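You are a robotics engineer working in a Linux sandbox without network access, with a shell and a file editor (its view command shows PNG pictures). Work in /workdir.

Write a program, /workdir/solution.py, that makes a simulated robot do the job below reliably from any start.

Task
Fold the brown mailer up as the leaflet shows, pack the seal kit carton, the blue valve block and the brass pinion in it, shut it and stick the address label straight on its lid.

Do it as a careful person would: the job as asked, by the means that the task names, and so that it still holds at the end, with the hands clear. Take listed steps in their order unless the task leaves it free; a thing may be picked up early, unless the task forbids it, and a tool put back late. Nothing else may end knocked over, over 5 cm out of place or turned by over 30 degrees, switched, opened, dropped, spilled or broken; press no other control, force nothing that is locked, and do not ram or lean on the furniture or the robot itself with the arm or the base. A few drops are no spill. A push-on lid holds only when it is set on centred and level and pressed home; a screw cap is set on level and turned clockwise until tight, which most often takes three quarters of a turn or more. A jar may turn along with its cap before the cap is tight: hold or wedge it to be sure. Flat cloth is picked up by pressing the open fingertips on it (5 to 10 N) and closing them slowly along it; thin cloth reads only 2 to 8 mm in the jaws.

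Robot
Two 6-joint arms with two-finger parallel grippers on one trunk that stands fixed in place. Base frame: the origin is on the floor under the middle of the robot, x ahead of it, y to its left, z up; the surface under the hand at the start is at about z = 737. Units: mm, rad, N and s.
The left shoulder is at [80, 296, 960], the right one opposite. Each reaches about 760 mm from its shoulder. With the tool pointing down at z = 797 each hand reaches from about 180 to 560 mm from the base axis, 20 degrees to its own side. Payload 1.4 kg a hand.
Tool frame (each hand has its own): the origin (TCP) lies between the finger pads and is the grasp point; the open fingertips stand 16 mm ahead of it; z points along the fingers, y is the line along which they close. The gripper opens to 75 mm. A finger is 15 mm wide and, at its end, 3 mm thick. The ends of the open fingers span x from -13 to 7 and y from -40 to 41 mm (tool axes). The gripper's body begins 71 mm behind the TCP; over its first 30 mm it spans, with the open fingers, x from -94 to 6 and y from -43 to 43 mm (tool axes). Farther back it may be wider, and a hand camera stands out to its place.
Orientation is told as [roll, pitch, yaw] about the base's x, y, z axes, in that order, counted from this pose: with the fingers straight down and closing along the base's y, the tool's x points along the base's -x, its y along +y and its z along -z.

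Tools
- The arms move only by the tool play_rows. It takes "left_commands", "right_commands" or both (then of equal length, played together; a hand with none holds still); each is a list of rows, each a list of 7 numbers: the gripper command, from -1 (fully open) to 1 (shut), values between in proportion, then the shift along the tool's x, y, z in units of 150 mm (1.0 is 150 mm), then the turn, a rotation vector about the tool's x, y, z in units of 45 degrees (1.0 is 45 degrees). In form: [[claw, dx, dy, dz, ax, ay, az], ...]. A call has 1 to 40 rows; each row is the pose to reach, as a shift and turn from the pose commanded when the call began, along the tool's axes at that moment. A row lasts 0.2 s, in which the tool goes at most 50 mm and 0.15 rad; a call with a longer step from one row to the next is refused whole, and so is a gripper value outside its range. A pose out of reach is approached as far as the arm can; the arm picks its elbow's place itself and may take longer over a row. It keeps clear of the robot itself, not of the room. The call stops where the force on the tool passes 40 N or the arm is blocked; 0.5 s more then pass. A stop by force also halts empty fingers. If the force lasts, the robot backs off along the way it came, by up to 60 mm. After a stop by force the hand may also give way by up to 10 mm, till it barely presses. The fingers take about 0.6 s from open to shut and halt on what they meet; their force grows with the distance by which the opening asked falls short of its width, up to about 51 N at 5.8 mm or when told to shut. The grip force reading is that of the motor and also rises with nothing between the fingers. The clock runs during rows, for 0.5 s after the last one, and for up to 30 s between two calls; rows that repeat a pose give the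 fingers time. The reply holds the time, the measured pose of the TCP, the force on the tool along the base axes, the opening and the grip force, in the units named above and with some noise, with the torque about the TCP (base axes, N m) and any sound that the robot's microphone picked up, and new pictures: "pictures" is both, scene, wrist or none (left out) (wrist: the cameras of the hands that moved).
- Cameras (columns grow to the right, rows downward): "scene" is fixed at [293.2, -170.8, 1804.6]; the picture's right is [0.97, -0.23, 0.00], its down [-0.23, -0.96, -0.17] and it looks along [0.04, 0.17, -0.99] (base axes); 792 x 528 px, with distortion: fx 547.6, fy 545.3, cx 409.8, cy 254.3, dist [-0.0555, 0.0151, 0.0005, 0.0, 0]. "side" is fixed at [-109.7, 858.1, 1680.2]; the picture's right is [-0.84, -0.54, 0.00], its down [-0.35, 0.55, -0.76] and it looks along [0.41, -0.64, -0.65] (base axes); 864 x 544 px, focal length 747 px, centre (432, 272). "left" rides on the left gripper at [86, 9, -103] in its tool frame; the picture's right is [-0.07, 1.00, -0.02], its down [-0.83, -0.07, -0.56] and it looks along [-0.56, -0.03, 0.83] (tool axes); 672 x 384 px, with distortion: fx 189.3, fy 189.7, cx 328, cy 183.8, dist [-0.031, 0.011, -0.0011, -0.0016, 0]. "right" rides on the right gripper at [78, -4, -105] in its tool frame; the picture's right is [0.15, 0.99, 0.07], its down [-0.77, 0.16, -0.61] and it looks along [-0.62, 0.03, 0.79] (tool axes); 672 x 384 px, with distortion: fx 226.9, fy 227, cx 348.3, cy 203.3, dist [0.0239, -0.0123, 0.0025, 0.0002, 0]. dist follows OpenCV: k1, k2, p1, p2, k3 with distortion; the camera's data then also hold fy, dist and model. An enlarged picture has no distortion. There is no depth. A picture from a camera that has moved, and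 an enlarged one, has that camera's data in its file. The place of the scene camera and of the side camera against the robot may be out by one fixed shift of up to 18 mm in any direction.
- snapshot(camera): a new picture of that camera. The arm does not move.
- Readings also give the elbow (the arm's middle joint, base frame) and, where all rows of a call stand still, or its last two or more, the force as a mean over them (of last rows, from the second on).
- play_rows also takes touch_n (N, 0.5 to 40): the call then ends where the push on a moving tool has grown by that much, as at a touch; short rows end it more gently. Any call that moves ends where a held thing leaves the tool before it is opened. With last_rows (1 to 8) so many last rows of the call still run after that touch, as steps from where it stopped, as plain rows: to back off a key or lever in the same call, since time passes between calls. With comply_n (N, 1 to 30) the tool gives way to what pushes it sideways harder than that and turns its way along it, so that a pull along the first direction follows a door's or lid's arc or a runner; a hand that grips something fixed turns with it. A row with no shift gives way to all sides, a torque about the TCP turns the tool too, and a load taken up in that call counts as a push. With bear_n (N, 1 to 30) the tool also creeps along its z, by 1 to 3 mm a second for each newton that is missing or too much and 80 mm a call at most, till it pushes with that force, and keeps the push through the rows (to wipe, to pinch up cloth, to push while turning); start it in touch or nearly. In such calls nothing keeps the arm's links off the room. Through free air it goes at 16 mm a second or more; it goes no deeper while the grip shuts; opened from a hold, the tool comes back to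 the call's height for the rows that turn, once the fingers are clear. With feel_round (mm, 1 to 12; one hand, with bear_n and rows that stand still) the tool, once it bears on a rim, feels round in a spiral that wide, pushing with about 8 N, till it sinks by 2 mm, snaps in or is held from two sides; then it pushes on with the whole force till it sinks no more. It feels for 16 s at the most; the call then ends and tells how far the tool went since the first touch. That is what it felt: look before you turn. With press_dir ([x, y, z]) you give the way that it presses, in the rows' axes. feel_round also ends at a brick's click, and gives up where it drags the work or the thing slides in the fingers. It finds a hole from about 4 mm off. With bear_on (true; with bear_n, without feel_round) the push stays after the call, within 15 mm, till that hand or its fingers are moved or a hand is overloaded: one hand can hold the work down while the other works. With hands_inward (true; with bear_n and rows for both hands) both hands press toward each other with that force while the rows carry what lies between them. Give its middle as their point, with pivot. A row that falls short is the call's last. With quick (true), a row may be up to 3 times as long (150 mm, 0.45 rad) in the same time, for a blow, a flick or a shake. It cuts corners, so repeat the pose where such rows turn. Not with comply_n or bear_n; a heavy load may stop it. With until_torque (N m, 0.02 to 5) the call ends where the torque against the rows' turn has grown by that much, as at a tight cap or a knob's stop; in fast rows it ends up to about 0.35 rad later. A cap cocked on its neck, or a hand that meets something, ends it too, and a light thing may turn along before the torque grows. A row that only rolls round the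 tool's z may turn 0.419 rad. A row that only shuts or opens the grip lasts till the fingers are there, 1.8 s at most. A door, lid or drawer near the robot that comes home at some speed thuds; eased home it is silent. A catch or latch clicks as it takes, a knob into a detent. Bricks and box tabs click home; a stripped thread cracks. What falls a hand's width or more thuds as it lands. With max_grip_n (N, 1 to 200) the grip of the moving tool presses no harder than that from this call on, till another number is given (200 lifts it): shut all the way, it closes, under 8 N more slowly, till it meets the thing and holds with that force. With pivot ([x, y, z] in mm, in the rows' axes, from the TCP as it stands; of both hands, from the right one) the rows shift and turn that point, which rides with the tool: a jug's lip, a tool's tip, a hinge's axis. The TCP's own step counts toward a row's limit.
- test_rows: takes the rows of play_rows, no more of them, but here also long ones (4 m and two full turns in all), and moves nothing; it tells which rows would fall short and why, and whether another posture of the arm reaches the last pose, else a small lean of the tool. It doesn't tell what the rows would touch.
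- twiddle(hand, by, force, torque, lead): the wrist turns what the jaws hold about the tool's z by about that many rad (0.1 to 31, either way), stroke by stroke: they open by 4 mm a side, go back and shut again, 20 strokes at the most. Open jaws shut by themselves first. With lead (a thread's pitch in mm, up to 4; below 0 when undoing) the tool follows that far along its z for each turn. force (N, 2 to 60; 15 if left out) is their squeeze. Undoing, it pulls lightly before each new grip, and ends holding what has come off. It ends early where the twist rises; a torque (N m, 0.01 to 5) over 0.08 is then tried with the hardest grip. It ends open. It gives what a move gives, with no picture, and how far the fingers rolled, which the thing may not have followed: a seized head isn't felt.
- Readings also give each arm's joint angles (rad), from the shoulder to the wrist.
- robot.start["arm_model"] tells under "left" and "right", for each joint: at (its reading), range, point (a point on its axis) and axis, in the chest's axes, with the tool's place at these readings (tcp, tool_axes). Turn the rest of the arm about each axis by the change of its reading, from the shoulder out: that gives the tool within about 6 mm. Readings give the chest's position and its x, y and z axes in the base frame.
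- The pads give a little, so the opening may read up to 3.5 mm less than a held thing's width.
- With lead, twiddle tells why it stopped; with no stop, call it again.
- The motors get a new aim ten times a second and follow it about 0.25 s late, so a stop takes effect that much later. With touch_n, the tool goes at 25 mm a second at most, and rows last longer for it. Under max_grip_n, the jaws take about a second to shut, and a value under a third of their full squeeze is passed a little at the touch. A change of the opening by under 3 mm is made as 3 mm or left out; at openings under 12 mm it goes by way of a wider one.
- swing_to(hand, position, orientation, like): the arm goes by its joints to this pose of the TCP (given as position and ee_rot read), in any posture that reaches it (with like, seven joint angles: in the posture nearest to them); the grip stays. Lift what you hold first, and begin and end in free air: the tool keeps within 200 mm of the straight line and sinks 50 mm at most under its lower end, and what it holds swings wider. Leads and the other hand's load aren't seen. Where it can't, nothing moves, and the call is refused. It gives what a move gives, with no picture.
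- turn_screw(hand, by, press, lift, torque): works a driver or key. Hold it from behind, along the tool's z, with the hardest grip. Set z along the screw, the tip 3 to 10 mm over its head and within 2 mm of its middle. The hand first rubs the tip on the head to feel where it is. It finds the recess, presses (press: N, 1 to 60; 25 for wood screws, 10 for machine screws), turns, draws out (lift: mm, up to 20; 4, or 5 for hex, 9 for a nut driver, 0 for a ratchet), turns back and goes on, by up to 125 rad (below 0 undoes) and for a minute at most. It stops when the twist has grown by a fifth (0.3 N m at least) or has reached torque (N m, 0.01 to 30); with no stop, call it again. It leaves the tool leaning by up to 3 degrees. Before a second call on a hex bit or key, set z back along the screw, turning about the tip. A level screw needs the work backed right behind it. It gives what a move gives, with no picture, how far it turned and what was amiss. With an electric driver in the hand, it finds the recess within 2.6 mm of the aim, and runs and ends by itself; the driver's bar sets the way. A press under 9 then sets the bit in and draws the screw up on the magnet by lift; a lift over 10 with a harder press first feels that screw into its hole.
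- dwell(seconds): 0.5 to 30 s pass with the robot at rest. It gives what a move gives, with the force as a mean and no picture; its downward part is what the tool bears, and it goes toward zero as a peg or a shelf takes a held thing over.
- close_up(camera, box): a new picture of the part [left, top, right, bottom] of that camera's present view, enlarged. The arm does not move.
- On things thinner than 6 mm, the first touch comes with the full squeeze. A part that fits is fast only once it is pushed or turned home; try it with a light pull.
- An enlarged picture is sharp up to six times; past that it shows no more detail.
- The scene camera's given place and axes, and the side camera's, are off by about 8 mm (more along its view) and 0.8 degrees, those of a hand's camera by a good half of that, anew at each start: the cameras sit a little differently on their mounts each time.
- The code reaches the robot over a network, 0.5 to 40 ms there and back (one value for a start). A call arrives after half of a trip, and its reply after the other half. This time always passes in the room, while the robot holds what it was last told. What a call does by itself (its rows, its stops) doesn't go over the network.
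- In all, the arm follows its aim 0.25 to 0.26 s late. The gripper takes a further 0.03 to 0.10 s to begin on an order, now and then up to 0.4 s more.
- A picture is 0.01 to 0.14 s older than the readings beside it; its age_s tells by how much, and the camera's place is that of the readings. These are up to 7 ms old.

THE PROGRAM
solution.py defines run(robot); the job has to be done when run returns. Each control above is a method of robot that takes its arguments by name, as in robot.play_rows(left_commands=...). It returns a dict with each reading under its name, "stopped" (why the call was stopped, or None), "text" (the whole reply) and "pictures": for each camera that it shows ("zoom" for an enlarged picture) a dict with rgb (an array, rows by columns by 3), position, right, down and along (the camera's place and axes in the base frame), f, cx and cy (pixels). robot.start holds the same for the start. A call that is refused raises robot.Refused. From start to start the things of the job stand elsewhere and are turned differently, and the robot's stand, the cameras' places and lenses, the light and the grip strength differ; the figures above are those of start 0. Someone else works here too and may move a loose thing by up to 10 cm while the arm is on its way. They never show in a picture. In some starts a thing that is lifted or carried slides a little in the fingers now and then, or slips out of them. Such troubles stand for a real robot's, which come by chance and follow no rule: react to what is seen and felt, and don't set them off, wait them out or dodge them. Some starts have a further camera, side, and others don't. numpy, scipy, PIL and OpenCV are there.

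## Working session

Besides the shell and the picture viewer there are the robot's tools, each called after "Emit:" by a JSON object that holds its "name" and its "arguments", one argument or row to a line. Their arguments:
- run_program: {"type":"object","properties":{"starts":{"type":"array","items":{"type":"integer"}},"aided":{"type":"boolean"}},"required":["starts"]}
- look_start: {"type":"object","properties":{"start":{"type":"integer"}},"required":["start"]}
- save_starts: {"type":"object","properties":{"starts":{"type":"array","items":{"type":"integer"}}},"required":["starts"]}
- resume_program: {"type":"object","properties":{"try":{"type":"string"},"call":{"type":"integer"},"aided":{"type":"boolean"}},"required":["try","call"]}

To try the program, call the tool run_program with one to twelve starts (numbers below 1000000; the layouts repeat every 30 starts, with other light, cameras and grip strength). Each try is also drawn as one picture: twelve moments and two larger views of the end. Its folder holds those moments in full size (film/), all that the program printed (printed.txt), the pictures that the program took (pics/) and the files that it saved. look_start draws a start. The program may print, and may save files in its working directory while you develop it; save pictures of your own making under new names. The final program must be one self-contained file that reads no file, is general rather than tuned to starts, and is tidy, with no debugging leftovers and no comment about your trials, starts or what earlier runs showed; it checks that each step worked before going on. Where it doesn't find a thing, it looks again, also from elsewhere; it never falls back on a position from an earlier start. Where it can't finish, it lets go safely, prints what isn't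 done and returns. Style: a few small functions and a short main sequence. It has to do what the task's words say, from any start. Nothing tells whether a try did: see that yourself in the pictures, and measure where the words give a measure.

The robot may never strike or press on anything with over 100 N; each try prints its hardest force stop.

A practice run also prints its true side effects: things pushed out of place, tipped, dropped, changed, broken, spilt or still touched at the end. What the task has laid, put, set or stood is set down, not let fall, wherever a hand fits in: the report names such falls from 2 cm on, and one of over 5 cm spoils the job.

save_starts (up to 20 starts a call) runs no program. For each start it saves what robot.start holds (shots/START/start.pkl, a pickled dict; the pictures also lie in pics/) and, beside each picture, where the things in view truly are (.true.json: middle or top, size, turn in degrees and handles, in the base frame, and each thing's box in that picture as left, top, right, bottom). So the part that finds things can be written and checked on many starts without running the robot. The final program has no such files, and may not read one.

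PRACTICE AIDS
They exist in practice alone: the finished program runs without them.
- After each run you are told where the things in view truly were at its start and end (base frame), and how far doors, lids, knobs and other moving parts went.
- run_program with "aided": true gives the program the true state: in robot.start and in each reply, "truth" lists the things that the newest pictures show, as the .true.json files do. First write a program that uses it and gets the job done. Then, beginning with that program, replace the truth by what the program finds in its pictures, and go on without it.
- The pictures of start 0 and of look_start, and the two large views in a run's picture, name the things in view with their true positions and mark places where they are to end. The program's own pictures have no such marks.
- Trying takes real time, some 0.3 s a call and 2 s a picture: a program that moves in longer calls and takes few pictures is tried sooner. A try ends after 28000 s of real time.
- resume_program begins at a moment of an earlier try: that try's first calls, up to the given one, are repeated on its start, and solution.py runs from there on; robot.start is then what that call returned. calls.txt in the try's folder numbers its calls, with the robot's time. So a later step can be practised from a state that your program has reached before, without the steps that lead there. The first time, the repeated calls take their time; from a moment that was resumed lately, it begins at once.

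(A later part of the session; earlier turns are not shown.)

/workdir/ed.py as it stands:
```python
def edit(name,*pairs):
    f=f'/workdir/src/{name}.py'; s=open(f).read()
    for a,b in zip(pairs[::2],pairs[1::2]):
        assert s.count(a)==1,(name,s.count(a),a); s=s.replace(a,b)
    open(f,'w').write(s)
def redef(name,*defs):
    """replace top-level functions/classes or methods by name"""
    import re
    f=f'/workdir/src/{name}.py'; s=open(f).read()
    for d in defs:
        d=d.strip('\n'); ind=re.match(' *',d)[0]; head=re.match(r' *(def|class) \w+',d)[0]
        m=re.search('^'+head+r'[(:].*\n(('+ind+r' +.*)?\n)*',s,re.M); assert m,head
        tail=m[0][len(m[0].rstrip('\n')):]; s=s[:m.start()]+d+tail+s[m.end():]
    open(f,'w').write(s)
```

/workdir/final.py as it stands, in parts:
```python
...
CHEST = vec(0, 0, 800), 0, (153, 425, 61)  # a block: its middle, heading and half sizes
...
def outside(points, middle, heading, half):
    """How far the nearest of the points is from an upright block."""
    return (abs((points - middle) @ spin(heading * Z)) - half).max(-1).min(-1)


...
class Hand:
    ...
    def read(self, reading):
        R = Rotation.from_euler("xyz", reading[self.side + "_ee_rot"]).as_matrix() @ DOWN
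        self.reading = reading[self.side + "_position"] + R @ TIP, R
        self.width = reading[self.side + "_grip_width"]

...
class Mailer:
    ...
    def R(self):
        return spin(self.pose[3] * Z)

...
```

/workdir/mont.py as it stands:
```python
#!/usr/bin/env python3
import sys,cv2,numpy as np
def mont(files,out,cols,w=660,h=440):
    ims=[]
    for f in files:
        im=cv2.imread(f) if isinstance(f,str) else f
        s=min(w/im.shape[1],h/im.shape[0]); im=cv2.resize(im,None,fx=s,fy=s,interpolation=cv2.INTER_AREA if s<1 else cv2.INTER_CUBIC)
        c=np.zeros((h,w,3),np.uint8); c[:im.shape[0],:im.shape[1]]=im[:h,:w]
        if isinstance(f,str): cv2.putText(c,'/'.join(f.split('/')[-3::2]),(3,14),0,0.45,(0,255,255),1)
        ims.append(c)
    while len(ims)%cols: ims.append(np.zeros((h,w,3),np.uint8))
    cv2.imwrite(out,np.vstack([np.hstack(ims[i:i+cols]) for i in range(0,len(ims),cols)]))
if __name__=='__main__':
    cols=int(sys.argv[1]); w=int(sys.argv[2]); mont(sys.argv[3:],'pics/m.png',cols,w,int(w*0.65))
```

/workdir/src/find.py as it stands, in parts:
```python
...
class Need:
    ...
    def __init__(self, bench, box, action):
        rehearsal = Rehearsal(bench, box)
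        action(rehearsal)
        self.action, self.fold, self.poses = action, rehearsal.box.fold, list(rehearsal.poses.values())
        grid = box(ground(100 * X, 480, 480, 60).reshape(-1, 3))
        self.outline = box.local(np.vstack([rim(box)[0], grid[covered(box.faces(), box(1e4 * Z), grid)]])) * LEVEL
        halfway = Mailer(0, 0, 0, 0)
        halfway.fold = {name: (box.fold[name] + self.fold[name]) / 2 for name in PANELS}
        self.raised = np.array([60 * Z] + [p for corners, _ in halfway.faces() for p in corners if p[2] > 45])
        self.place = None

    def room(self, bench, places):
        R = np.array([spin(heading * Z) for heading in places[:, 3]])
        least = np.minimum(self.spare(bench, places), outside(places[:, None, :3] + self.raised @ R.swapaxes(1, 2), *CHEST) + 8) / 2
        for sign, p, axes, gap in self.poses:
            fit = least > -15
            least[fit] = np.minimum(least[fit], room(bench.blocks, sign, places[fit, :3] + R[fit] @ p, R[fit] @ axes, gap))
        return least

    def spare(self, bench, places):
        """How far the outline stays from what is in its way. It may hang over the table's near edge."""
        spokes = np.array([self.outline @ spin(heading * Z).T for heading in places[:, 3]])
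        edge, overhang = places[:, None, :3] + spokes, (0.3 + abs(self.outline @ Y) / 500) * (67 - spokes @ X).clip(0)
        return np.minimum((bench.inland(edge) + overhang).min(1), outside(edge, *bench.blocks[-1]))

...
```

View /workdir/runs/108_start226/film.png

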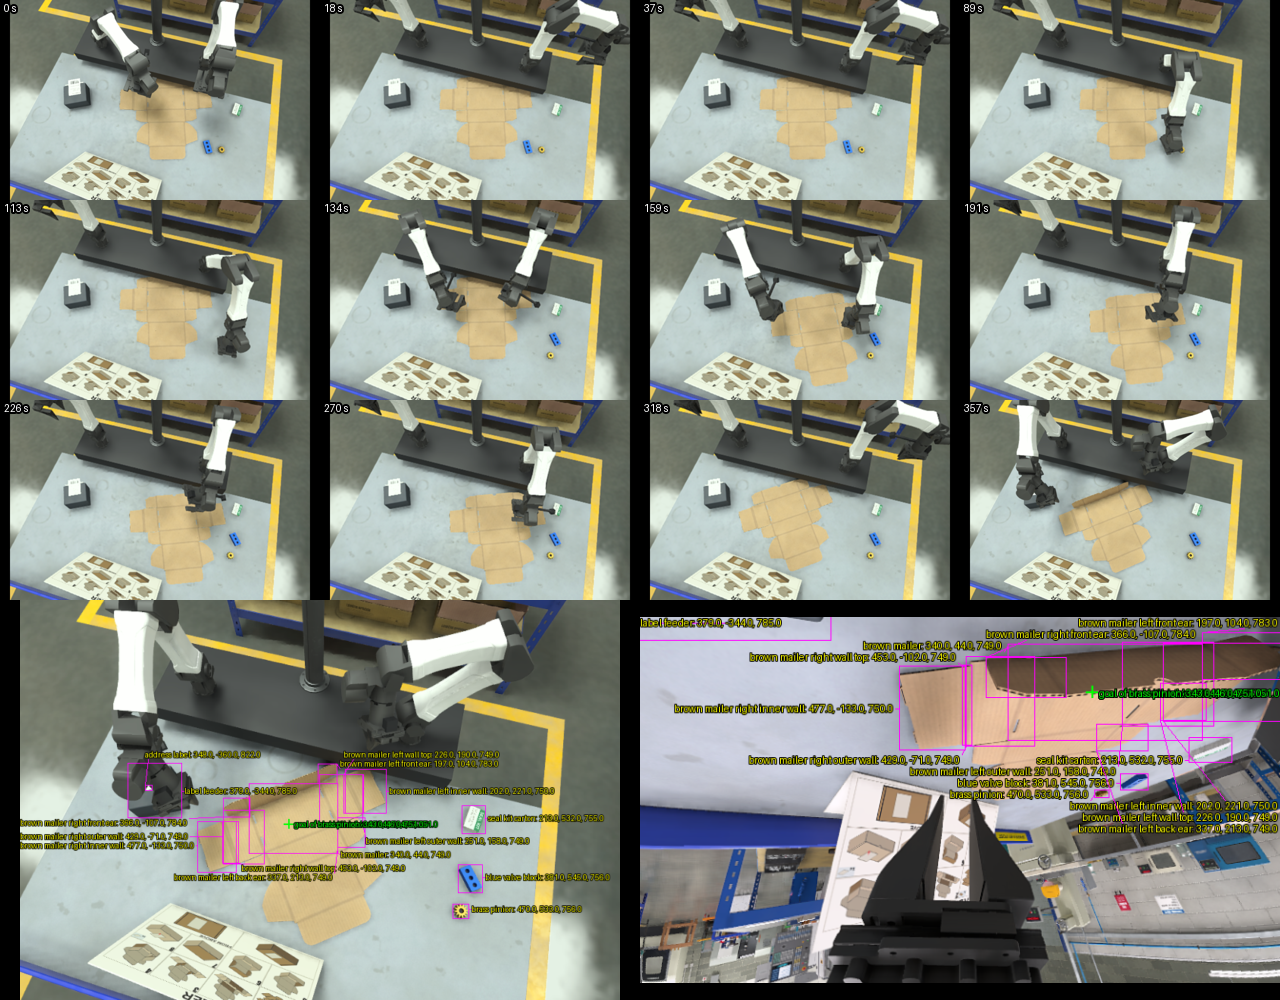

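```bash
cd /workdir; python3 - <<'E'
exec(open('/workdir/ed.py').read())
edit('find','if p[2] > 45])','if p[2] > 25])  # flat card fits under the chest',
'np.minimum(self.spare(bench, places), outside(places[:, None, :3] + self.raised @ R.swapaxes(1, 2), *CHEST) + 8) / 2',
'np.minimum(self.spare(bench, places) / 2, outside(places[:, None, :3] + self.raised @ R.swapaxes(1, 2), *CHEST))')
E
./mk; export OMP_NUM_THREADS=1; time python3 plans2.py 16 2 19 7 24 8
```

```text
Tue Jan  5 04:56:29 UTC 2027
16 L13 (360,220,20) 6a 1a (310,140,0) 7 7 (310,80,-5) 7 8 9c (430,40,5) 9 37 37 39 8 (450,20,15) 8 28
2 L19 (340,40,-20) 7b (340,20,-35) 8d (320,60,-5) 9 4 10 10 10c (430,20,0) 14 39 39 41 9 (450,0,10) 6 21
19 L13 (370,180,10) 9a 9c 9 9 (300,140,-5) 10 10 4c (410,20,0) 27 36 36 36 8 (430,20,15) 8 27
7 L8 (350,20,-25) 9b 8d (330,40,-5) 11 7 13 12 13c (420,-20,-5) 27 36 42 42 7 12 19
24 L10 (340,80,-20) 5b 3d (320,80,-5) 5 6 6 6 6c (400,80,15) 8 (410,20,0) 36 36 39 8 13 33
8 L5 (390,180,10) 16a 16a 16 16 (320,140,0) 6 8 (330,140,-5) 2b (420,0,0) 24 25 25 25 8 8 25
real	2m48.819s
user	5m1.470s
sys	0m2.575s
```

```bash
cd /workdir; ./mkfinal; cp -r src old/src_109; cp solution.py old/solution_109_final.py; python3 -m pyflakes solution.py 2>&1 | head
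```

```text
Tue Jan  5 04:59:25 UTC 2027
1653 lines; longest 174
python3.13: No module named pyflakes
```

Emit:
{"name": "run_program", "arguments": {
  "starts": [261,262,263,264,265,266,267,270,271,276,279,286]
}}

```text
start 261: the program ran to its end; ended at 948 s after 563 calls; force stops 0; side effects: none; picture: runs/109_start261/film.png
truly, at the start (base frame, mm): brown mailer middle [265.0, 191.0, 736.0], turned -111.0 degrees; seal kit carton middle [384.0, 546.0, 742.0], turned -26.0 degrees; brown mailer inside top [269.0, 190.0, 738.0], turned -111.0 degrees; blue valve block middle [125.0, 603.0, 743.0], turned 21.0 degrees; brass pinion middle [259.0, 638.0, 743.0], turned -5.0 degrees; address label middle [359.0, -210.0, 810.0], turned -84.0 degrees; brown mailer right back ear middle [311.0, 29.0, 736.0], turned to 0.0 degrees (shut 90.0, open 0.0); brown mailer right outer wall middle [213.0, 56.0, 736.0], turned to -0.0 degrees (shut 90.0, open 0.0); brown mailer right wall top middle [199.0, 19.0, 736.0], turned to 0.0 degrees (shut 90.0, open 0.0); brown mailer right inner wall middle [185.0, -18.0, 736.0], turned to 0.0 degrees (shut 90.0, open 0.0); brown mailer right lid wing middle [412.0, 2.0, 736.0], turned to 0.0 degrees (shut 90.0, open 0.0); brown mailer back wall middle [361.0, 155.0, 736.0], turned to -0.0 degrees (shut 90.0, open 0.0); brown mailer right front ear middle [122.0, 102.0, 736.0], turned to -0.0 degrees (shut 90.0, open 0.0); brown mailer lid middle [456.0, 118.0, 736.0], turned to -0.0 degrees (shut 90.0, open 0.0); brown mailer front wall middle [169.0, 228.0, 736.0], turned to 0.0 degrees (shut 90.0, open 0.0); label feeder middle [394.0, -206.0, 772.0], turned -84.0 degrees
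truly, at the end (base frame, mm): brown mailer middle [446.0, 35.0, 736.0], turned -84.0 degrees; seal kit carton middle [448.0, -8.0, 745.0], turned 6.0 degrees; brown mailer inside top [450.0, 35.0, 738.0], turned -84.0 degrees; blue valve block middle [442.0, 89.0, 746.0], turned 6.0 degrees; brass pinion middle [437.0, 46.0, 746.0], turned -54.0 degrees; address label middle [448.0, 14.0, 809.0], turned -84.0 degrees
truly, parts that move: brown mailer right back ear turns from 90 (shut) to 0 (open) degrees: 0 at the start, 0 to 156.2 on the way, 89.6 at the end; brown mailer right outer wall turns from 90 (shut) to 0 (open) degrees: -0 at the start, -5.9 to 90.3 on the way, 89.7 at the end; brown mailer right wall top turns from 90 (shut) to 0 (open) degrees: 0 at the start, -1.1 to 99.7 on the way, 81.2 at the end; brown mailer right inner wall turns from 90 (shut) to 0 (open) degrees: 0 at the start, -0.6 to 105.7 on the way, 98.2 at the end; brown mailer right lid wing turns from 90 (shut) to 0 (open) degrees: 0 at the start, 0 to 172 on the way, 103.1 at the end; brown mailer back wall turns from 90 (shut) to 0 (open) degrees: -0 at the start, -0 to 91.1 on the way, 91 at the end; brown mailer right front ear turns from 90 (shut) to 0 (open) degrees: -0 at the start, -54.6 to 158.3 on the way, 89.6 at the end; brown mailer lid turns from 90 (shut) to 0 (open) degrees: -0 at the start, -3.8 to 91 on the way, 91 at the end

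start 262: the program ran to its end; ended at 775 s after 485 calls; force stops 1, the hardest at 40 N; side effects: none; picture: runs/109_start262/film.png
truly, at the start (base frame, mm): brown mailer middle [347.0, -32.0, 747.0], turned -74.0 degrees; seal kit carton middle [377.0, 300.0, 754.0], turned 3.0 degrees; brown mailer inside top [351.0, -31.0, 749.0], turned -74.0 degrees; blue valve block middle [545.0, 286.0, 753.0], turned 140.0 degrees; brass pinion middle [531.0, 369.0, 754.0], turned -157.0 degrees; address label middle [533.0, -412.0, 821.0], turned -88.0 degrees; brown mailer front wall middle [248.0, -60.0, 747.0], turned to 0.0 degrees (shut 90.0, open 0.0); brown mailer right outer wall middle [386.0, -172.0, 747.0], turned to -0.0 degrees (shut 90.0, open 0.0); brown mailer right front ear middle [285.0, -190.0, 747.0], turned to -0.0 degrees (shut 90.0, open 0.0); brown mailer back wall middle [447.0, -5.0, 747.0], turned to -0.0 degrees (shut 90.0, open 0.0); brown mailer right wall top middle [397.0, -210.0, 747.0], turned to 0.0 degrees (shut 90.0, open 0.0); brown mailer right back ear middle [481.0, -135.0, 747.0], turned to 0.0 degrees (shut 90.0, open 0.0); brown mailer left front ear middle [213.0, 71.0, 747.0], turned to -0.0 degrees (shut 90.0, open 0.0); brown mailer left outer wall middle [308.0, 107.0, 747.0], turned to 0.0 degrees (shut 90.0, open 0.0); brown mailer right inner wall middle [407.0, -248.0, 747.0], turned to 0.0 degrees (shut 90.0, open 0.0); brown mailer left back ear middle [409.0, 125.0, 747.0], turned to 0.0 degrees (shut 90.0, open 0.0)
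truly, at the end (base frame, mm): brown mailer middle [409.0, 22.0, 747.0], turned -86.0 degrees; seal kit carton middle [416.0, -21.0, 757.0], turned 6.0 degrees; brown mailer inside top [413.0, 23.0, 749.0], turned -86.0 degrees; blue valve block middle [409.0, 70.0, 756.0], turned -176.0 degrees; brass pinion middle [408.0, 28.0, 757.0], turned 132.0 degrees; address label middle [409.0, 2.0, 820.0], turned -85.0 degrees
truly, parts that move: brown mailer front wall turns from 90 (shut) to 0 (open) degrees: 0 at the start, 0 to 150.7 on the way, 89.3 at the end; brown mailer right outer wall turns from 90 (shut) to 0 (open) degrees: -0 at the start, -7.1 to 90.3 on the way, 89.7 at the end; brown mailer right front ear turns from 90 (shut) to 0 (open) degrees: -0 at the start, -42.9 to 160.5 on the way, 89.6 at the end; brown mailer back wall turns from 90 (shut) to 0 (open) degrees: -0 at the start, -0.1 to 91.1 on the way, 91 at the end; brown mailer right wall top turns from 90 (shut) to 0 (open) degrees: 0 at the start, -1.6 to 99.7 on the way, 81.2 at the end; brown mailer right back ear turns from 90 (shut) to 0 (open) degrees: 0 at the start, 0 to 156 on the way, 89.6 at the end; brown mailer left front ear turns from 90 (shut) to 0 (open) degrees: -0 at the start, -42.9 to 157.6 on the way, 89.6 at the end; brown mailer left outer wall turns from 90 (shut) to 0 (open) degrees: 0 at the start, -5.8 to 90.3 on the way, 89.7 at the end

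start 263: the program ran to its end; ended at 782 s after 482 calls; force stops 0; side effects: none; picture: runs/109_start263/film.png
truly, at the start (base frame, mm): brown mailer middle [398.0, 85.0, 741.0], turned -74.0 degrees; seal kit carton middle [375.0, 445.0, 748.0], turned -70.0 degrees; brown mailer inside top [402.0, 86.0, 742.0], turned -74.0 degrees; blue valve block middle [726.0, 424.0, 747.0], turned 169.0 degrees; brass pinion middle [438.0, 317.0, 748.0], turned -149.0 degrees; address label middle [338.0, -362.0, 814.0], turned -127.0 degrees; brown mailer front wall middle [299.0, 56.0, 741.0], turned to 0.0 degrees (shut 90.0, open 0.0); brown mailer right front ear middle [338.0, -73.0, 741.0], turned to -0.0 degrees (shut 90.0, open 0.0); brown mailer right outer wall middle [438.0, -54.0, 741.0], turned to -0.0 degrees (shut 90.0, open 0.0); brown mailer right wall top middle [449.0, -93.0, 741.0], turned to 0.0 degrees (shut 90.0, open 0.0); brown mailer left wall top middle [347.0, 263.0, 741.0], turned to 0.0 degrees (shut 90.0, open 0.0); brown mailer left outer wall middle [358.0, 224.0, 741.0], turned to 0.0 degrees (shut 90.0, open 0.0); brown mailer left inner wall middle [336.0, 300.0, 741.0], turned to 0.0 degrees (shut 90.0, open 0.0); brown mailer left front ear middle [263.0, 187.0, 741.0], turned to -0.0 degrees (shut 90.0, open 0.0); brown mailer right inner wall middle [460.0, -130.0, 741.0], turned to 0.0 degrees (shut 90.0, open 0.0); brown mailer left back ear middle [458.0, 243.0, 741.0], turned to 0.0 degrees (shut 90.0, open 0.0)
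truly, at the end (base frame, mm): brown mailer middle [431.0, 21.0, 741.0], turned -85.0 degrees; seal kit carton middle [434.0, -23.0, 751.0], turned 5.0 degrees; blue valve block middle [430.0, 70.0, 750.0], turned -176.0 degrees; brass pinion middle [425.0, 29.0, 751.0], turned 176.0 degrees; address label middle [434.0, 0.0, 813.0], turned -85.0 degrees; label feeder middle [366.0, -383.0, 777.0], turned -127.0 degrees
truly, parts that move: brown mailer front wall turns from 90 (shut) to 0 (open) degrees: 0 at the start, 0 to 148.5 on the way, 89.3 at the end; brown mailer right front ear turns from 90 (shut) to 0 (open) degrees: -0 at the start, -31.6 to 156.6 on the way, 89.6 at the end; brown mailer right outer wall turns from 90 (shut) to 0 (open) degrees: -0 at the start, -6 to 90.3 on the way, 89.6 at the end; brown mailer right wall top turns from 90 (shut) to 0 (open) degrees: 0 at the start, -1.2 to 99.7 on the way, 86.2 at the end; brown mailer left wall top turns from 90 (shut) to 0 (open) degrees: 0 at the start, -1.4 to 99.6 on the way, 81.9 at the end; brown mailer left outer wall turns from 90 (shut) to 0 (open) degrees: 0 at the start, -6 to 90.3 on the way, 89.7 at the end; brown mailer left inner wall turns from 90 (shut) to 0 (open) degrees: 0 at the start, -0.9 to 104.3 on the way, 97.4 at the end; brown mailer left front ear turns from 90 (shut) to 0 (open) degrees: -0 at the start, -31.8 to 156.8 on the way, 89.6 at the end

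start 264: the program ran to its end; ended at 981 s after 600 calls; force stops 0; side effects: none; picture: runs/109_start264/film.png
truly, at the start (base frame, mm): brown mailer middle [428.0, 63.0, 742.0], turned -15.0 degrees; seal kit carton middle [248.0, 508.0, 749.0], turned 9.0 degrees; brown mailer inside top [429.0, 66.0, 743.0], turned -15.0 degrees; blue valve block middle [430.0, 522.0, 748.0], turned 170.0 degrees; brass pinion middle [283.0, 397.0, 748.0], turned 88.0 degrees; address label middle [339.0, -269.0, 815.0], turned -96.0 degrees; label feeder middle [374.0, -272.0, 778.0], turned -96.0 degrees; brown mailer left lid wing middle [362.0, 293.0, 742.0], turned to 0.0 degrees (shut 90.0, open 0.0); brown mailer left back ear middle [325.0, 196.0, 742.0], turned to 0.0 degrees (shut 90.0, open 0.0); brown mailer left inner wall middle [212.0, 122.0, 742.0], turned to 0.0 degrees (shut 90.0, open 0.0); brown mailer left wall top middle [250.0, 111.0, 742.0], turned to 0.0 degrees (shut 90.0, open 0.0); brown mailer left outer wall middle [288.0, 101.0, 742.0], turned to 0.0 degrees (shut 90.0, open 0.0); brown mailer lid middle [482.0, 260.0, 742.0], turned to 0.0 degrees (shut 90.0, open 0.0); brown mailer front wall middle [401.0, -37.0, 742.0], turned to 0.0 degrees (shut 90.0, open 0.0); brown mailer back wall middle [455.0, 162.0, 742.0], turned to -0.0 degrees (shut 90.0, open 0.0); brown mailer tuck flap middle [508.0, 354.0, 742.0], turned to -0.0 degrees (shut 90.0, open 0.0)
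truly, at the end (base frame, mm): brown mailer middle [426.0, 14.0, 742.0], turned -90.0 degrees; seal kit carton middle [429.0, -28.0, 752.0], turned -1.0 degrees; blue valve block middle [424.0, 68.0, 751.0], turned 179.0 degrees; brass pinion middle [420.0, 26.0, 751.0], turned -4.0 degrees; address label middle [424.0, -6.0, 814.0], turned -90.0 degrees
truly, parts that move: brown mailer left lid wing turns from 90 (shut) to 0 (open) degrees: 0 at the start, -1.4 to 172 on the way, 103.2 at the end; brown mailer left back ear turns from 90 (shut) to 0 (open) degrees: 0 at the start, 0 to 156.7 on the way, 89.6 at the end; brown mailer left inner wall turns from 90 (shut) to 0 (open) degrees: 0 at the start, -0.8 to 105.9 on the way, 97.3 at the end; brown mailer left wall top turns from 90 (shut) to 0 (open) degrees: 0 at the start, -1.3 to 98.5 on the way, 82.1 at the end; brown mailer left outer wall turns from 90 (shut) to 0 (open) degrees: 0 at the start, -5.7 to 90.3 on the way, 89.7 at the end; brown mailer lid turns from 90 (shut) to 0 (open) degrees: 0 at the start, -4.4 to 91.1 on the way, 91.1 at the end; brown mailer front wall turns from 90 (shut) to 0 (open) degrees: 0 at the start, 0 to 151 on the way, 89.3 at the end; brown mailer back wall turns from 90 (shut) to 0 (open) degrees: -0 at the start, -0 to 91.1 on the way, 90.9 at the end

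start 265: the program ran to its end; ended at 883 s after 561 calls; force stops 0; side effects: none; picture: runs/109_start265/film.png
truly, at the start (base frame, mm): brown mailer middle [455.0, 52.0, 743.0], turned -53.0 degrees; seal kit carton middle [393.0, 482.0, 750.0], turned 174.0 degrees; brown mailer inside top [458.0, 55.0, 744.0], turned -53.0 degrees; blue valve block middle [523.0, 348.0, 749.0], turned -155.0 degrees; brass pinion middle [237.0, 346.0, 749.0], turned -28.0 degrees; address label middle [424.0, -456.0, 816.0], turned -89.0 degrees; label feeder middle [459.0, -456.0, 779.0], turned -89.0 degrees; brown mailer left inner wall middle [320.0, 231.0, 743.0], turned to 0.0 degrees (shut 90.0, open 0.0); brown mailer left wall top middle [343.0, 200.0, 743.0], turned to 0.0 degrees (shut 90.0, open 0.0); brown mailer left outer wall middle [367.0, 168.0, 743.0], turned to 0.0 degrees (shut 90.0, open 0.0); brown mailer left front ear middle [292.0, 99.0, 743.0], turned to -0.0 degrees (shut 90.0, open 0.0); brown mailer left back ear middle [454.0, 221.0, 743.0], turned to 0.0 degrees (shut 90.0, open 0.0); brown mailer left lid wing middle [543.0, 275.0, 743.0], turned to 0.0 degrees (shut 90.0, open 0.0); brown mailer right front ear middle [455.0, -117.0, 743.0], turned to -0.0 degrees (shut 90.0, open 0.0); brown mailer front wall middle [373.0, -10.0, 743.0], turned to 0.0 degrees (shut 90.0, open 0.0); brown mailer back wall middle [537.0, 115.0, 743.0], turned to -0.0 degrees (shut 90.0, open 0.0)
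truly, at the end (base frame, mm): brown mailer middle [397.0, 1.0, 743.0], turned -78.0 degrees; seal kit carton middle [411.0, -40.0, 753.0], turned -167.0 degrees; blue valve block middle [391.0, 52.0, 752.0], turned -169.0 degrees; brass pinion middle [392.0, 12.0, 752.0], turned -133.0 degrees; address label middle [405.0, -19.0, 816.0], turned -78.0 degrees
truly, parts that move: brown mailer left inner wall turns from 90 (shut) to 0 (open) degrees: 0 at the start, -1.1 to 102.3 on the way, 96 at the end; brown mailer left wall top turns from 90 (shut) to 0 (open) degrees: 0 at the start, -1.5 to 98.4 on the way, 83.4 at the end; brown mailer left outer wall turns from 90 (shut) to 0 (open) degrees: 0 at the start, -6.2 to 90.3 on the way, 89.7 at the end; brown mailer left front ear turns from 90 (shut) to 0 (open) degrees: -0 at the start, -42.6 to 157.8 on the way, 89.6 at the end; brown mailer left back ear turns from 90 (shut) to 0 (open) degrees: 0 at the start, 0 to 158 on the way, 89.6 at the end; brown mailer left lid wing turns from 90 (shut) to 0 (open) degrees: 0 at the start, 0 to 172 on the way, 103.2 at the end; brown mailer right front ear turns from 90 (shut) to 0 (open) degrees: -0 at the start, -42.6 to 156.8 on the way, 89.6 at the end; brown mailer front wall turns from 90 (shut) to 0 (open) degrees: 0 at the start, 0 to 150.5 on the way, 89.4 at the end

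start 266: the program ran to its end; ended at 886 s after 531 calls; force stops 0; side effects: none; picture: runs/109_start266/film.png
truly, at the start (base frame, mm): brown mailer middle [433.0, -78.0, 737.0], turned -120.0 degrees; seal kit carton middle [518.0, 272.0, 743.0], turned -140.0 degrees; brown mailer inside top [436.0, -80.0, 738.0], turned -120.0 degrees; blue valve block middle [701.0, 46.0, 743.0], turned -153.0 degrees; brass pinion middle [405.0, 202.0, 744.0], turned -98.0 degrees; address label middle [463.0, -495.0, 810.0], turned -114.0 degrees; brown mailer right front ear middle [277.0, -144.0, 737.0], turned to -0.0 degrees (shut 90.0, open 0.0); brown mailer right outer wall middle [361.0, -204.0, 737.0], turned to -0.0 degrees (shut 90.0, open 0.0); brown mailer front wall middle [344.0, -27.0, 737.0], turned to 0.0 degrees (shut 90.0, open 0.0); brown mailer right wall top middle [341.0, -238.0, 737.0], turned to 0.0 degrees (shut 90.0, open 0.0); brown mailer right inner wall middle [321.0, -272.0, 737.0], turned to 0.0 degrees (shut 90.0, open 0.0); brown mailer left front ear middle [412.0, 90.0, 737.0], turned to -0.0 degrees (shut 90.0, open 0.0); brown mailer right back ear middle [454.0, -246.0, 737.0], turned to 0.0 degrees (shut 90.0, open 0.0); brown mailer back wall middle [522.0, -129.0, 737.0], turned to -0.0 degrees (shut 90.0, open 0.0); brown mailer left outer wall middle [505.0, 48.0, 737.0], turned to 0.0 degrees (shut 90.0, open 0.0); brown mailer left wall top middle [525.0, 82.0, 737.0], turned to 0.0 degrees (shut 90.0, open 0.0)
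truly, at the end (base frame, mm): brown mailer middle [416.0, 1.0, 737.0], turned -82.0 degrees; seal kit carton middle [419.0, -42.0, 746.0], turned -171.0 degrees; brown mailer inside top [420.0, 2.0, 738.0], turned -82.0 degrees; blue valve block middle [412.0, 53.0, 746.0], turned -172.0 degrees; brass pinion middle [415.0, 7.0, 747.0], turned -175.0 degrees; address label middle [419.0, -19.0, 809.0], turned -81.0 degrees
truly, parts that move: brown mailer right front ear turns from 90 (shut) to 0 (open) degrees: -0 at the start, -35.4 to 157.3 on the way, 89.6 at the end; brown mailer right outer wall turns from 90 (shut) to 0 (open) degrees: -0 at the start, -6.2 to 90.3 on the way, 89.7 at the end; brown mailer front wall turns from 90 (shut) to 0 (open) degrees: 0 at the start, 0 to 148.6 on the way, 89.3 at the end; brown mailer right wall top turns from 90 (shut) to 0 (open) degrees: 0 at the start, -1.4 to 99.8 on the way, 80.6 at the end; brown mailer right inner wall turns from 90 (shut) to 0 (open) degrees: 0 at the start, -0.9 to 106.8 on the way, 98.8 at the end; brown mailer left front ear turns from 90 (shut) to 0 (open) degrees: -0 at the start, -35.3 to 156.6 on the way, 89.6 at the end; brown mailer right back ear turns from 90 (shut) to 0 (open) degrees: 0 at the start, 0 to 155.4 on the way, 89.6 at the end; brown mailer back wall turns from 90 (shut) to 0 (open) degrees: -0 at the start, -0.4 to 91.1 on the way, 91 at the end

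start 267: the program ran to its end; ended at 820 s after 509 calls; force stops 0; side effects: none; picture: runs/109_start267/film.png
truly, at the start (base frame, mm): brown mailer middle [357.0, -125.0, 750.0], turned -108.0 degrees; seal kit carton middle [558.0, 311.0, 756.0], turned 155.0 degrees; brown mailer inside top [361.0, -127.0, 751.0], turned -108.0 degrees; blue valve block middle [375.0, 172.0, 757.0], turned -75.0 degrees; brass pinion middle [493.0, 224.0, 757.0], turned 25.0 degrees; address label middle [273.0, -517.0, 823.0], turned -85.0 degrees; brown mailer front wall middle [260.0, -93.0, 750.0], turned to 0.0 degrees (shut 90.0, open 0.0); brown mailer right front ear middle [218.0, -221.0, 750.0], turned to -0.0 degrees (shut 90.0, open 0.0); brown mailer right outer wall middle [311.0, -263.0, 750.0], turned to -0.0 degrees (shut 90.0, open 0.0); brown mailer back wall middle [455.0, -158.0, 750.0], turned to -0.0 degrees (shut 90.0, open 0.0); brown mailer right wall top middle [299.0, -301.0, 750.0], turned to 0.0 degrees (shut 90.0, open 0.0); brown mailer left front ear middle [303.0, 35.0, 750.0], turned to -0.0 degrees (shut 90.0, open 0.0); brown mailer right back ear middle [411.0, -286.0, 750.0], turned to 0.0 degrees (shut 90.0, open 0.0); brown mailer left outer wall middle [403.0, 12.0, 750.0], turned to 0.0 degrees (shut 90.0, open 0.0); brown mailer left inner wall middle [428.0, 87.0, 750.0], turned to 0.0 degrees (shut 90.0, open 0.0); brown mailer left wall top middle [415.0, 50.0, 750.0], turned to 0.0 degrees (shut 90.0, open 0.0)
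truly, at the end (base frame, mm): brown mailer middle [441.0, -28.0, 750.0], turned -75.0 degrees; seal kit carton middle [452.0, -69.0, 759.0], turned -166.0 degrees; brown mailer inside top [444.0, -27.0, 751.0], turned -75.0 degrees; blue valve block middle [425.0, 22.0, 760.0], turned 14.0 degrees; brass pinion middle [425.0, -20.0, 760.0], turned 34.0 degrees; address label middle [444.0, -50.0, 822.0], turned -75.0 degrees; label feeder middle [308.0, -514.0, 786.0], turned -85.0 degrees
truly, parts that move: brown mailer front wall turns from 90 (shut) to 0 (open) degrees: 0 at the start, 0 to 149.6 on the way, 89.3 at the end; brown mailer right front ear turns from 90 (shut) to 0 (open) degrees: -0 at the start, -38.7 to 156.8 on the way, 89.6 at the end; brown mailer right outer wall turns from 90 (shut) to 0 (open) degrees: -0 at the start, -6.7 to 90.3 on the way, 89.7 at the end; brown mailer back wall turns from 90 (shut) to 0 (open) degrees: -0 at the start, -0 to 91.1 on the way, 91 at the end; brown mailer right wall top turns from 90 (shut) to 0 (open) degrees: 0 at the start, -1.4 to 99.2 on the way, 82.7 at the end; brown mailer left front ear turns from 90 (shut) to 0 (open) degrees: -0 at the start, -38.5 to 158.7 on the way, 89.6 at the end; brown mailer right back ear turns from 90 (shut) to 0 (open) degrees: 0 at the start, 0 to 155.7 on the way, 89.6 at the end; brown mailer left outer wall turns from 90 (shut) to 0 (open) degrees: 0 at the start, -5.9 to 90.2 on the way, 89.7 at the end

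start 270: the program ran to its end; ended at 840 s after 515 calls; force stops 0; side effects: none; picture: runs/109_start270/film.png
truly, at the start (base frame, mm): brown mailer middle [382.0, 16.0, 739.0], turned -96.0 degrees; seal kit carton middle [328.0, 345.0, 746.0], turned 45.0 degrees; brown mailer inside top [386.0, 15.0, 740.0], turned -96.0 degrees; blue valve block middle [480.0, 296.0, 745.0], turned -13.0 degrees; brass pinion middle [250.0, 260.0, 745.0], turned 61.0 degrees; address label middle [371.0, -345.0, 812.0], turned -84.0 degrees; label feeder middle [406.0, -342.0, 775.0], turned -84.0 degrees; brown mailer left front ear middle [296.0, 161.0, 739.0], turned to -0.0 degrees (shut 90.0, open 0.0); brown mailer left inner wall middle [407.0, 238.0, 739.0], turned to 0.0 degrees (shut 90.0, open 0.0); brown mailer left wall top middle [403.0, 199.0, 739.0], turned to 0.0 degrees (shut 90.0, open 0.0); brown mailer left outer wall middle [399.0, 160.0, 739.0], turned to 0.0 degrees (shut 90.0, open 0.0); brown mailer left back ear middle [499.0, 138.0, 739.0], turned to 0.0 degrees (shut 90.0, open 0.0); brown mailer front wall middle [280.0, 27.0, 739.0], turned to 0.0 degrees (shut 90.0, open 0.0); brown mailer right inner wall middle [357.0, -207.0, 739.0], turned to 0.0 degrees (shut 90.0, open 0.0); brown mailer back wall middle [485.0, 4.0, 739.0], turned to -0.0 degrees (shut 90.0, open 0.0); brown mailer right wall top middle [362.0, -168.0, 739.0], turned to 0.0 degrees (shut 90.0, open 0.0)
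truly, at the end (base frame, mm): brown mailer middle [425.0, 17.0, 739.0], turned -86.0 degrees; seal kit carton middle [425.0, -25.0, 749.0], turned 5.0 degrees; brown mailer inside top [429.0, 18.0, 740.0], turned -86.0 degrees; blue valve block middle [423.0, 72.0, 748.0], turned 4.0 degrees; brass pinion middle [415.0, 32.0, 748.0], turned 117.0 degrees; address label middle [425.0, -5.0, 811.0], turned -87.0 degrees
truly, parts that move: brown mailer left front ear turns from 90 (shut) to 0 (open) degrees: -0 at the start, -21.3 to 157.5 on the way, 89.6 at the end; brown mailer left inner wall turns from 90 (shut) to 0 (open) degrees: 0 at the start, -1.1 to 111.8 on the way, 99.4 at the end; brown mailer left wall top turns from 90 (shut) to 0 (open) degrees: 0 at the start, -1.4 to 98.7 on the way, 80 at the end; brown mailer left outer wall turns from 90 (shut) to 0 (open) degrees: 0 at the start, -5.8 to 90.3 on the way, 89.7 at the end; brown mailer left back ear turns from 90 (shut) to 0 (open) degrees: 0 at the start, 0 to 158.1 on the way, 89.6 at the end; brown mailer front wall turns from 90 (shut) to 0 (open) degrees: 0 at the start, 0 to 144 on the way, 89.3 at the end; brown mailer right inner wall turns from 90 (shut) to 0 (open) degrees: 0 at the start, -1 to 108.7 on the way, 98.9 at the end; brown mailer back wall turns from 90 (shut) to 0 (open) degrees: -0 at the start, -0 to 91.1 on the way, 91 at the end

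start 271: the program ran to its end; ended at 834 s after 521 calls; force stops 0; side effects: none; picture: runs/109_start271/film.png
truly, at the start (base frame, mm): brown mailer middle [401.0, -76.0, 737.0], turned -76.0 degrees; seal kit carton middle [638.0, 225.0, 744.0], turned 157.0 degrees; brown mailer inside top [405.0, -75.0, 739.0], turned -76.0 degrees; blue valve block middle [576.0, 176.0, 744.0], turned -9.0 degrees; brass pinion middle [431.0, 216.0, 744.0], turned -165.0 degrees; address label middle [404.0, -449.0, 811.0], turned -86.0 degrees; brown mailer right front ear middle [335.0, -231.0, 737.0], turned to -0.0 degrees (shut 90.0, open 0.0); brown mailer right outer wall middle [436.0, -217.0, 737.0], turned to -0.0 degrees (shut 90.0, open 0.0); brown mailer front wall middle [302.0, -100.0, 737.0], turned to 0.0 degrees (shut 90.0, open 0.0); brown mailer right wall top middle [445.0, -255.0, 737.0], turned to 0.0 degrees (shut 90.0, open 0.0); brown mailer right inner wall middle [455.0, -294.0, 737.0], turned to 0.0 degrees (shut 90.0, open 0.0); brown mailer right back ear middle [532.0, -183.0, 737.0], turned to 0.0 degrees (shut 90.0, open 0.0); brown mailer back wall middle [502.0, -51.0, 737.0], turned to -0.0 degrees (shut 90.0, open 0.0); label feeder middle [439.0, -447.0, 773.0], turned -86.0 degrees; brown mailer left front ear middle [270.0, 31.0, 737.0], turned to -0.0 degrees (shut 90.0, open 0.0); brown mailer left outer wall middle [367.0, 65.0, 737.0], turned to 0.0 degrees (shut 90.0, open 0.0)
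truly, at the end (base frame, mm): brown mailer middle [439.0, -4.0, 737.0], turned -76.0 degrees; seal kit carton middle [451.0, -46.0, 747.0], turned -165.0 degrees; brown mailer inside top [442.0, -3.0, 739.0], turned -76.0 degrees; blue valve block middle [426.0, 48.0, 747.0], turned 14.0 degrees; brass pinion middle [435.0, 5.0, 747.0], turned 172.0 degrees; address label middle [443.0, -24.0, 810.0], turned -75.0 degrees
truly, parts that move: brown mailer right front ear turns from 90 (shut) to 0 (open) degrees: -0 at the start, -38.8 to 158.4 on the way, 89.6 at the end; brown mailer right outer wall turns from 90 (shut) to 0 (open) degrees: -0 at the start, -6.7 to 90.3 on the way, 89.7 at the end; brown mailer front wall turns from 90 (shut) to 0 (open) degrees: 0 at the start, 0 to 149.6 on the way, 89.3 at the end; brown mailer right wall top turns from 90 (shut) to 0 (open) degrees: 0 at the start, -1.5 to 99.8 on the way, 80.4 at the end; brown mailer right inner wall turns from 90 (shut) to 0 (open) degrees: 0 at the start, -1.2 to 104.6 on the way, 99 at the end; brown mailer right back ear turns from 90 (shut) to 0 (open) degrees: 0 at the start, 0 to 154.3 on the way, 89.6 at the end; brown mailer back wall turns from 90 (shut) to 0 (open) degrees: -0 at the start, -0 to 91.1 on the way, 91 at the end; brown mailer left front ear turns from 90 (shut) to 0 (open) degrees: -0 at the start, -38.6 to 158.3 on the way, 89.6 at the end

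start 276: the program ran to its end; ended at 827 s after 516 calls; force stops 0; side effects: none; picture: runs/109_start276/film.png
truly, at the start (base frame, mm): brown mailer middle [317.0, 80.0, 739.0], turned -114.0 degrees; seal kit carton middle [450.0, 458.0, 746.0], turned 51.0 degrees; brown mailer inside top [321.0, 78.0, 741.0], turned -114.0 degrees; blue valve block middle [573.0, 240.0, 746.0], turned 172.0 degrees; brass pinion middle [368.0, 377.0, 746.0], turned -91.0 degrees; address label middle [246.0, -403.0, 813.0], turned -108.0 degrees; brown mailer right outer wall middle [258.0, -52.0, 739.0], turned to -0.0 degrees (shut 90.0, open 0.0); brown mailer left wall top middle [393.0, 248.0, 739.0], turned to 0.0 degrees (shut 90.0, open 0.0); brown mailer left inner wall middle [409.0, 284.0, 739.0], turned to 0.0 degrees (shut 90.0, open 0.0); brown mailer left outer wall middle [377.0, 212.0, 739.0], turned to 0.0 degrees (shut 90.0, open 0.0); brown mailer left front ear middle [280.0, 245.0, 739.0], turned to -0.0 degrees (shut 90.0, open 0.0); brown mailer right wall top middle [241.0, -89.0, 739.0], turned to 0.0 degrees (shut 90.0, open 0.0); brown mailer right front ear middle [169.0, -1.0, 739.0], turned to -0.0 degrees (shut 90.0, open 0.0); brown mailer right back ear middle [354.0, -85.0, 739.0], turned to 0.0 degrees (shut 90.0, open 0.0); brown mailer front wall middle [224.0, 122.0, 739.0], turned to 0.0 degrees (shut 90.0, open 0.0); brown mailer right inner wall middle [225.0, -124.0, 739.0], turned to 0.0 degrees (shut 90.0, open 0.0)
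truly, at the end (base frame, mm): brown mailer middle [420.0, 10.0, 739.0], turned -85.0 degrees; seal kit carton middle [428.0, -33.0, 749.0], turned 5.0 degrees; brown mailer inside top [424.0, 10.0, 741.0], turned -85.0 degrees; blue valve block middle [417.0, 61.0, 749.0], turned -175.0 degrees; brass pinion middle [416.0, 20.0, 749.0], turned -151.0 degrees; address label middle [429.0, -11.0, 812.0], turned -85.0 degrees; label feeder middle [313.0, -414.0, 775.0], turned -126.0 degrees
truly, parts that move: brown mailer right outer wall turns from 90 (shut) to 0 (open) degrees: -0 at the start, -6.9 to 90.3 on the way, 89.7 at the end; brown mailer left wall top turns from 90 (shut) to 0 (open) degrees: 0 at the start, -1.2 to 94.1 on the way, 87.7 at the end; brown mailer left inner wall turns from 90 (shut) to 0 (open) degrees: 0 at the start, -0.8 to 110.5 on the way, 91.7 at the end; brown mailer left outer wall turns from 90 (shut) to 0 (open) degrees: 0 at the start, -5.1 to 90 on the way, 89.6 at the end; brown mailer left front ear turns from 90 (shut) to 0 (open) degrees: -0 at the start, -60.7 to 158 on the way, 89.6 at the end; brown mailer right wall top turns from 90 (shut) to 0 (open) degrees: 0 at the start, -1.5 to 99.7 on the way, 83.5 at the end; brown mailer right front ear turns from 90 (shut) to 0 (open) degrees: -0 at the start, -60.7 to 155.9 on the way, 89.6 at the end; brown mailer right back ear turns from 90 (shut) to 0 (open) degrees: 0 at the start, 0 to 156.4 on the way, 89.6 at the end

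start 279: the program ran to its end; ended at 736 s after 457 calls; force stops 0; side effects: none; picture: runs/109_start279/film.png
truly, at the start (base frame, mm): brown mailer middle [391.0, 168.0, 736.0], turned -84.0 degrees; seal kit carton middle [582.0, 532.0, 742.0], turned 62.0 degrees; brown mailer inside top [395.0, 168.0, 737.0], turned -84.0 degrees; blue valve block middle [465.0, 682.0, 742.0], turned -157.0 degrees; brass pinion middle [289.0, 579.0, 742.0], turned 176.0 degrees; address label middle [687.0, -192.0, 809.0], turned -45.0 degrees; brown mailer left front ear middle [276.0, 292.0, 736.0], turned to -0.0 degrees (shut 90.0, open 0.0); brown mailer left inner wall middle [368.0, 391.0, 736.0], turned to 0.0 degrees (shut 90.0, open 0.0); brown mailer left wall top middle [372.0, 352.0, 736.0], turned to 0.0 degrees (shut 90.0, open 0.0); brown mailer right front ear middle [304.0, 23.0, 736.0], turned to -0.0 degrees (shut 90.0, open 0.0); brown mailer left outer wall middle [376.0, 312.0, 736.0], turned to 0.0 degrees (shut 90.0, open 0.0); brown mailer right outer wall middle [406.0, 24.0, 736.0], turned to -0.0 degrees (shut 90.0, open 0.0); brown mailer right wall top middle [410.0, -16.0, 736.0], turned to 0.0 degrees (shut 90.0, open 0.0); brown mailer front wall middle [289.0, 157.0, 736.0], turned to 0.0 degrees (shut 90.0, open 0.0); brown mailer right inner wall middle [414.0, -55.0, 736.0], turned to 0.0 degrees (shut 90.0, open 0.0); brown mailer left back ear middle [478.0, 313.0, 736.0], turned to 0.0 degrees (shut 90.0, open 0.0)
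truly, at the end (base frame, mm): brown mailer middle [461.0, -21.0, 736.0], turned -81.0 degrees; seal kit carton middle [473.0, -63.0, 745.0], turned 8.0 degrees; brown mailer inside top [464.0, -21.0, 737.0], turned -81.0 degrees; blue valve block middle [453.0, 34.0, 745.0], turned -174.0 degrees; brass pinion middle [439.0, -5.0, 745.0], turned 121.0 degrees; address label middle [463.0, -42.0, 808.0], turned -80.0 degrees
truly, parts that move: brown mailer left front ear turns from 90 (shut) to 0 (open) degrees: -0 at the start, -30 to 158.9 on the way, 89.6 at the end; brown mailer left inner wall turns from 90 (shut) to 0 (open) degrees: 0 at the start, -1.2 to 107 on the way, 96.5 at the end; brown mailer left wall top turns from 90 (shut) to 0 (open) degrees: 0 at the start, -1.7 to 99.1 on the way, 82.9 at the end; brown mailer right front ear turns from 90 (shut) to 0 (open) degrees: -0 at the start, -29.6 to 157.9 on the way, 89.6 at the end; brown mailer left outer wall turns from 90 (shut) to 0 (open) degrees: 0 at the start, -6.9 to 90.1 on the way, 89.7 at the end; brown mailer right outer wall turns from 90 (shut) to 0 (open) degrees: -0 at the start, -5.8 to 90.3 on the way, 89.7 at the end; brown mailer right wall top turns from 90 (shut) to 0 (open) degrees: 0 at the start, -1.1 to 99.8 on the way, 80.8 at the end; brown mailer front wall turns from 90 (shut) to 0 (open) degrees: 0 at the start, 0 to 147.6 on the way, 89.3 at the end

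start 286: the program ran to its end; ended at 841 s after 514 calls; force stops 0; side effects: none; picture: runs/109_start286/film.png
truly, at the start (base frame, mm): brown mailer middle [252.0, 132.0, 749.0], turned -73.0 degrees; seal kit carton middle [213.0, 532.0, 755.0], turned -9.0 degrees; brown mailer inside top [256.0, 133.0, 750.0], turned -73.0 degrees; blue valve block middle [458.0, 412.0, 756.0], turned 28.0 degrees; brass pinion middle [454.0, 484.0, 756.0], turned 26.0 degrees; address label middle [348.0, -360.0, 822.0], turned -63.0 degrees; brown mailer right outer wall middle [294.0, -7.0, 749.0], turned to -0.0 degrees (shut 90.0, open 0.0); brown mailer right wall top middle [305.0, -45.0, 749.0], turned to 0.0 degrees (shut 90.0, open 0.0); brown mailer right front ear middle [193.0, -27.0, 749.0], turned to -0.0 degrees (shut 90.0, open 0.0); brown mailer right inner wall middle [316.0, -83.0, 749.0], turned to 0.0 degrees (shut 90.0, open 0.0); brown mailer right back ear middle [388.0, 32.0, 749.0], turned to 0.0 degrees (shut 90.0, open 0.0); brown mailer front wall middle [153.0, 102.0, 749.0], turned to 0.0 degrees (shut 90.0, open 0.0); brown mailer back wall middle [351.0, 162.0, 749.0], turned to -0.0 degrees (shut 90.0, open 0.0); brown mailer left back ear middle [310.0, 291.0, 749.0], turned to 0.0 degrees (shut 90.0, open 0.0); brown mailer left inner wall middle [187.0, 347.0, 749.0], turned to 0.0 degrees (shut 90.0, open 0.0); brown mailer right lid wing middle [484.0, 72.0, 749.0], turned to 0.0 degrees (shut 90.0, open 0.0)
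truly, at the end (base frame, mm): brown mailer middle [444.0, 13.0, 749.0], turned -75.0 degrees; seal kit carton middle [450.0, -30.0, 758.0], turned 15.0 degrees; brown mailer inside top [448.0, 14.0, 750.0], turned -75.0 degrees; blue valve block middle [424.0, 60.0, 759.0], turned 14.0 degrees; brass pinion middle [434.0, 21.0, 759.0], turned 6.0 degrees; address label middle [446.0, -6.0, 822.0], turned -74.0 degrees
truly, parts that move: brown mailer right outer wall turns from 90 (shut) to 0 (open) degrees: -0 at the start, -5.9 to 90.3 on the way, 89.6 at the end; brown mailer right wall top turns from 90 (shut) to 0 (open) degrees: 0 at the start, -1.1 to 99.6 on the way, 85.1 at the end; brown mailer right front ear turns from 90 (shut) to 0 (open) degrees: -0 at the start, -28.4 to 156.5 on the way, 89.6 at the end; brown mailer right inner wall turns from 90 (shut) to 0 (open) degrees: 0 at the start, -0.6 to 109.9 on the way, 94.3 at the end; brown mailer right back ear turns from 90 (shut) to 0 (open) degrees: 0 at the start, 0 to 156.6 on the way, 89.6 at the end; brown mailer front wall turns from 90 (shut) to 0 (open) degrees: 0 at the start, 0 to 147.7 on the way, 89.3 at the end; brown mailer back wall turns from 90 (shut) to 0 (open) degrees: -0 at the start, -0 to 91.1 on the way, 91 at the end; brown mailer left back ear turns from 90 (shut) to 0 (open) degrees: 0 at the start, 0 to 156.5 on the way, 89.6 at the end
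```

```bash
cd /workdir; wc -c runs/109_*/printed.txt; cat runs/109_*/printed.txt; ./mont.py 4 380 $(for d in runs/109_*; do ls $d/pics/*zoom.png | sort -V | tail -n 1; done); grep -n -i -E 'stop' runs/109_start262/calls.txt | cut -c1-250 | head -5
```

```text
0 runs/109_start261/printed.txt
0 runs/109_start262/printed.txt
0 runs/109_start263/printed.txt
0 runs/109_start264/printed.txt
0 runs/109_start265/printed.txt
0 runs/109_start266/printed.txt
0 runs/109_start267/printed.txt
0 runs/109_start270/printed.txt
0 runs/109_start271/printed.txt
0 runs/109_start276/printed.txt
0 runs/109_start279/printed.txt
0 runs/109_start286/printed.txt
0 total
```

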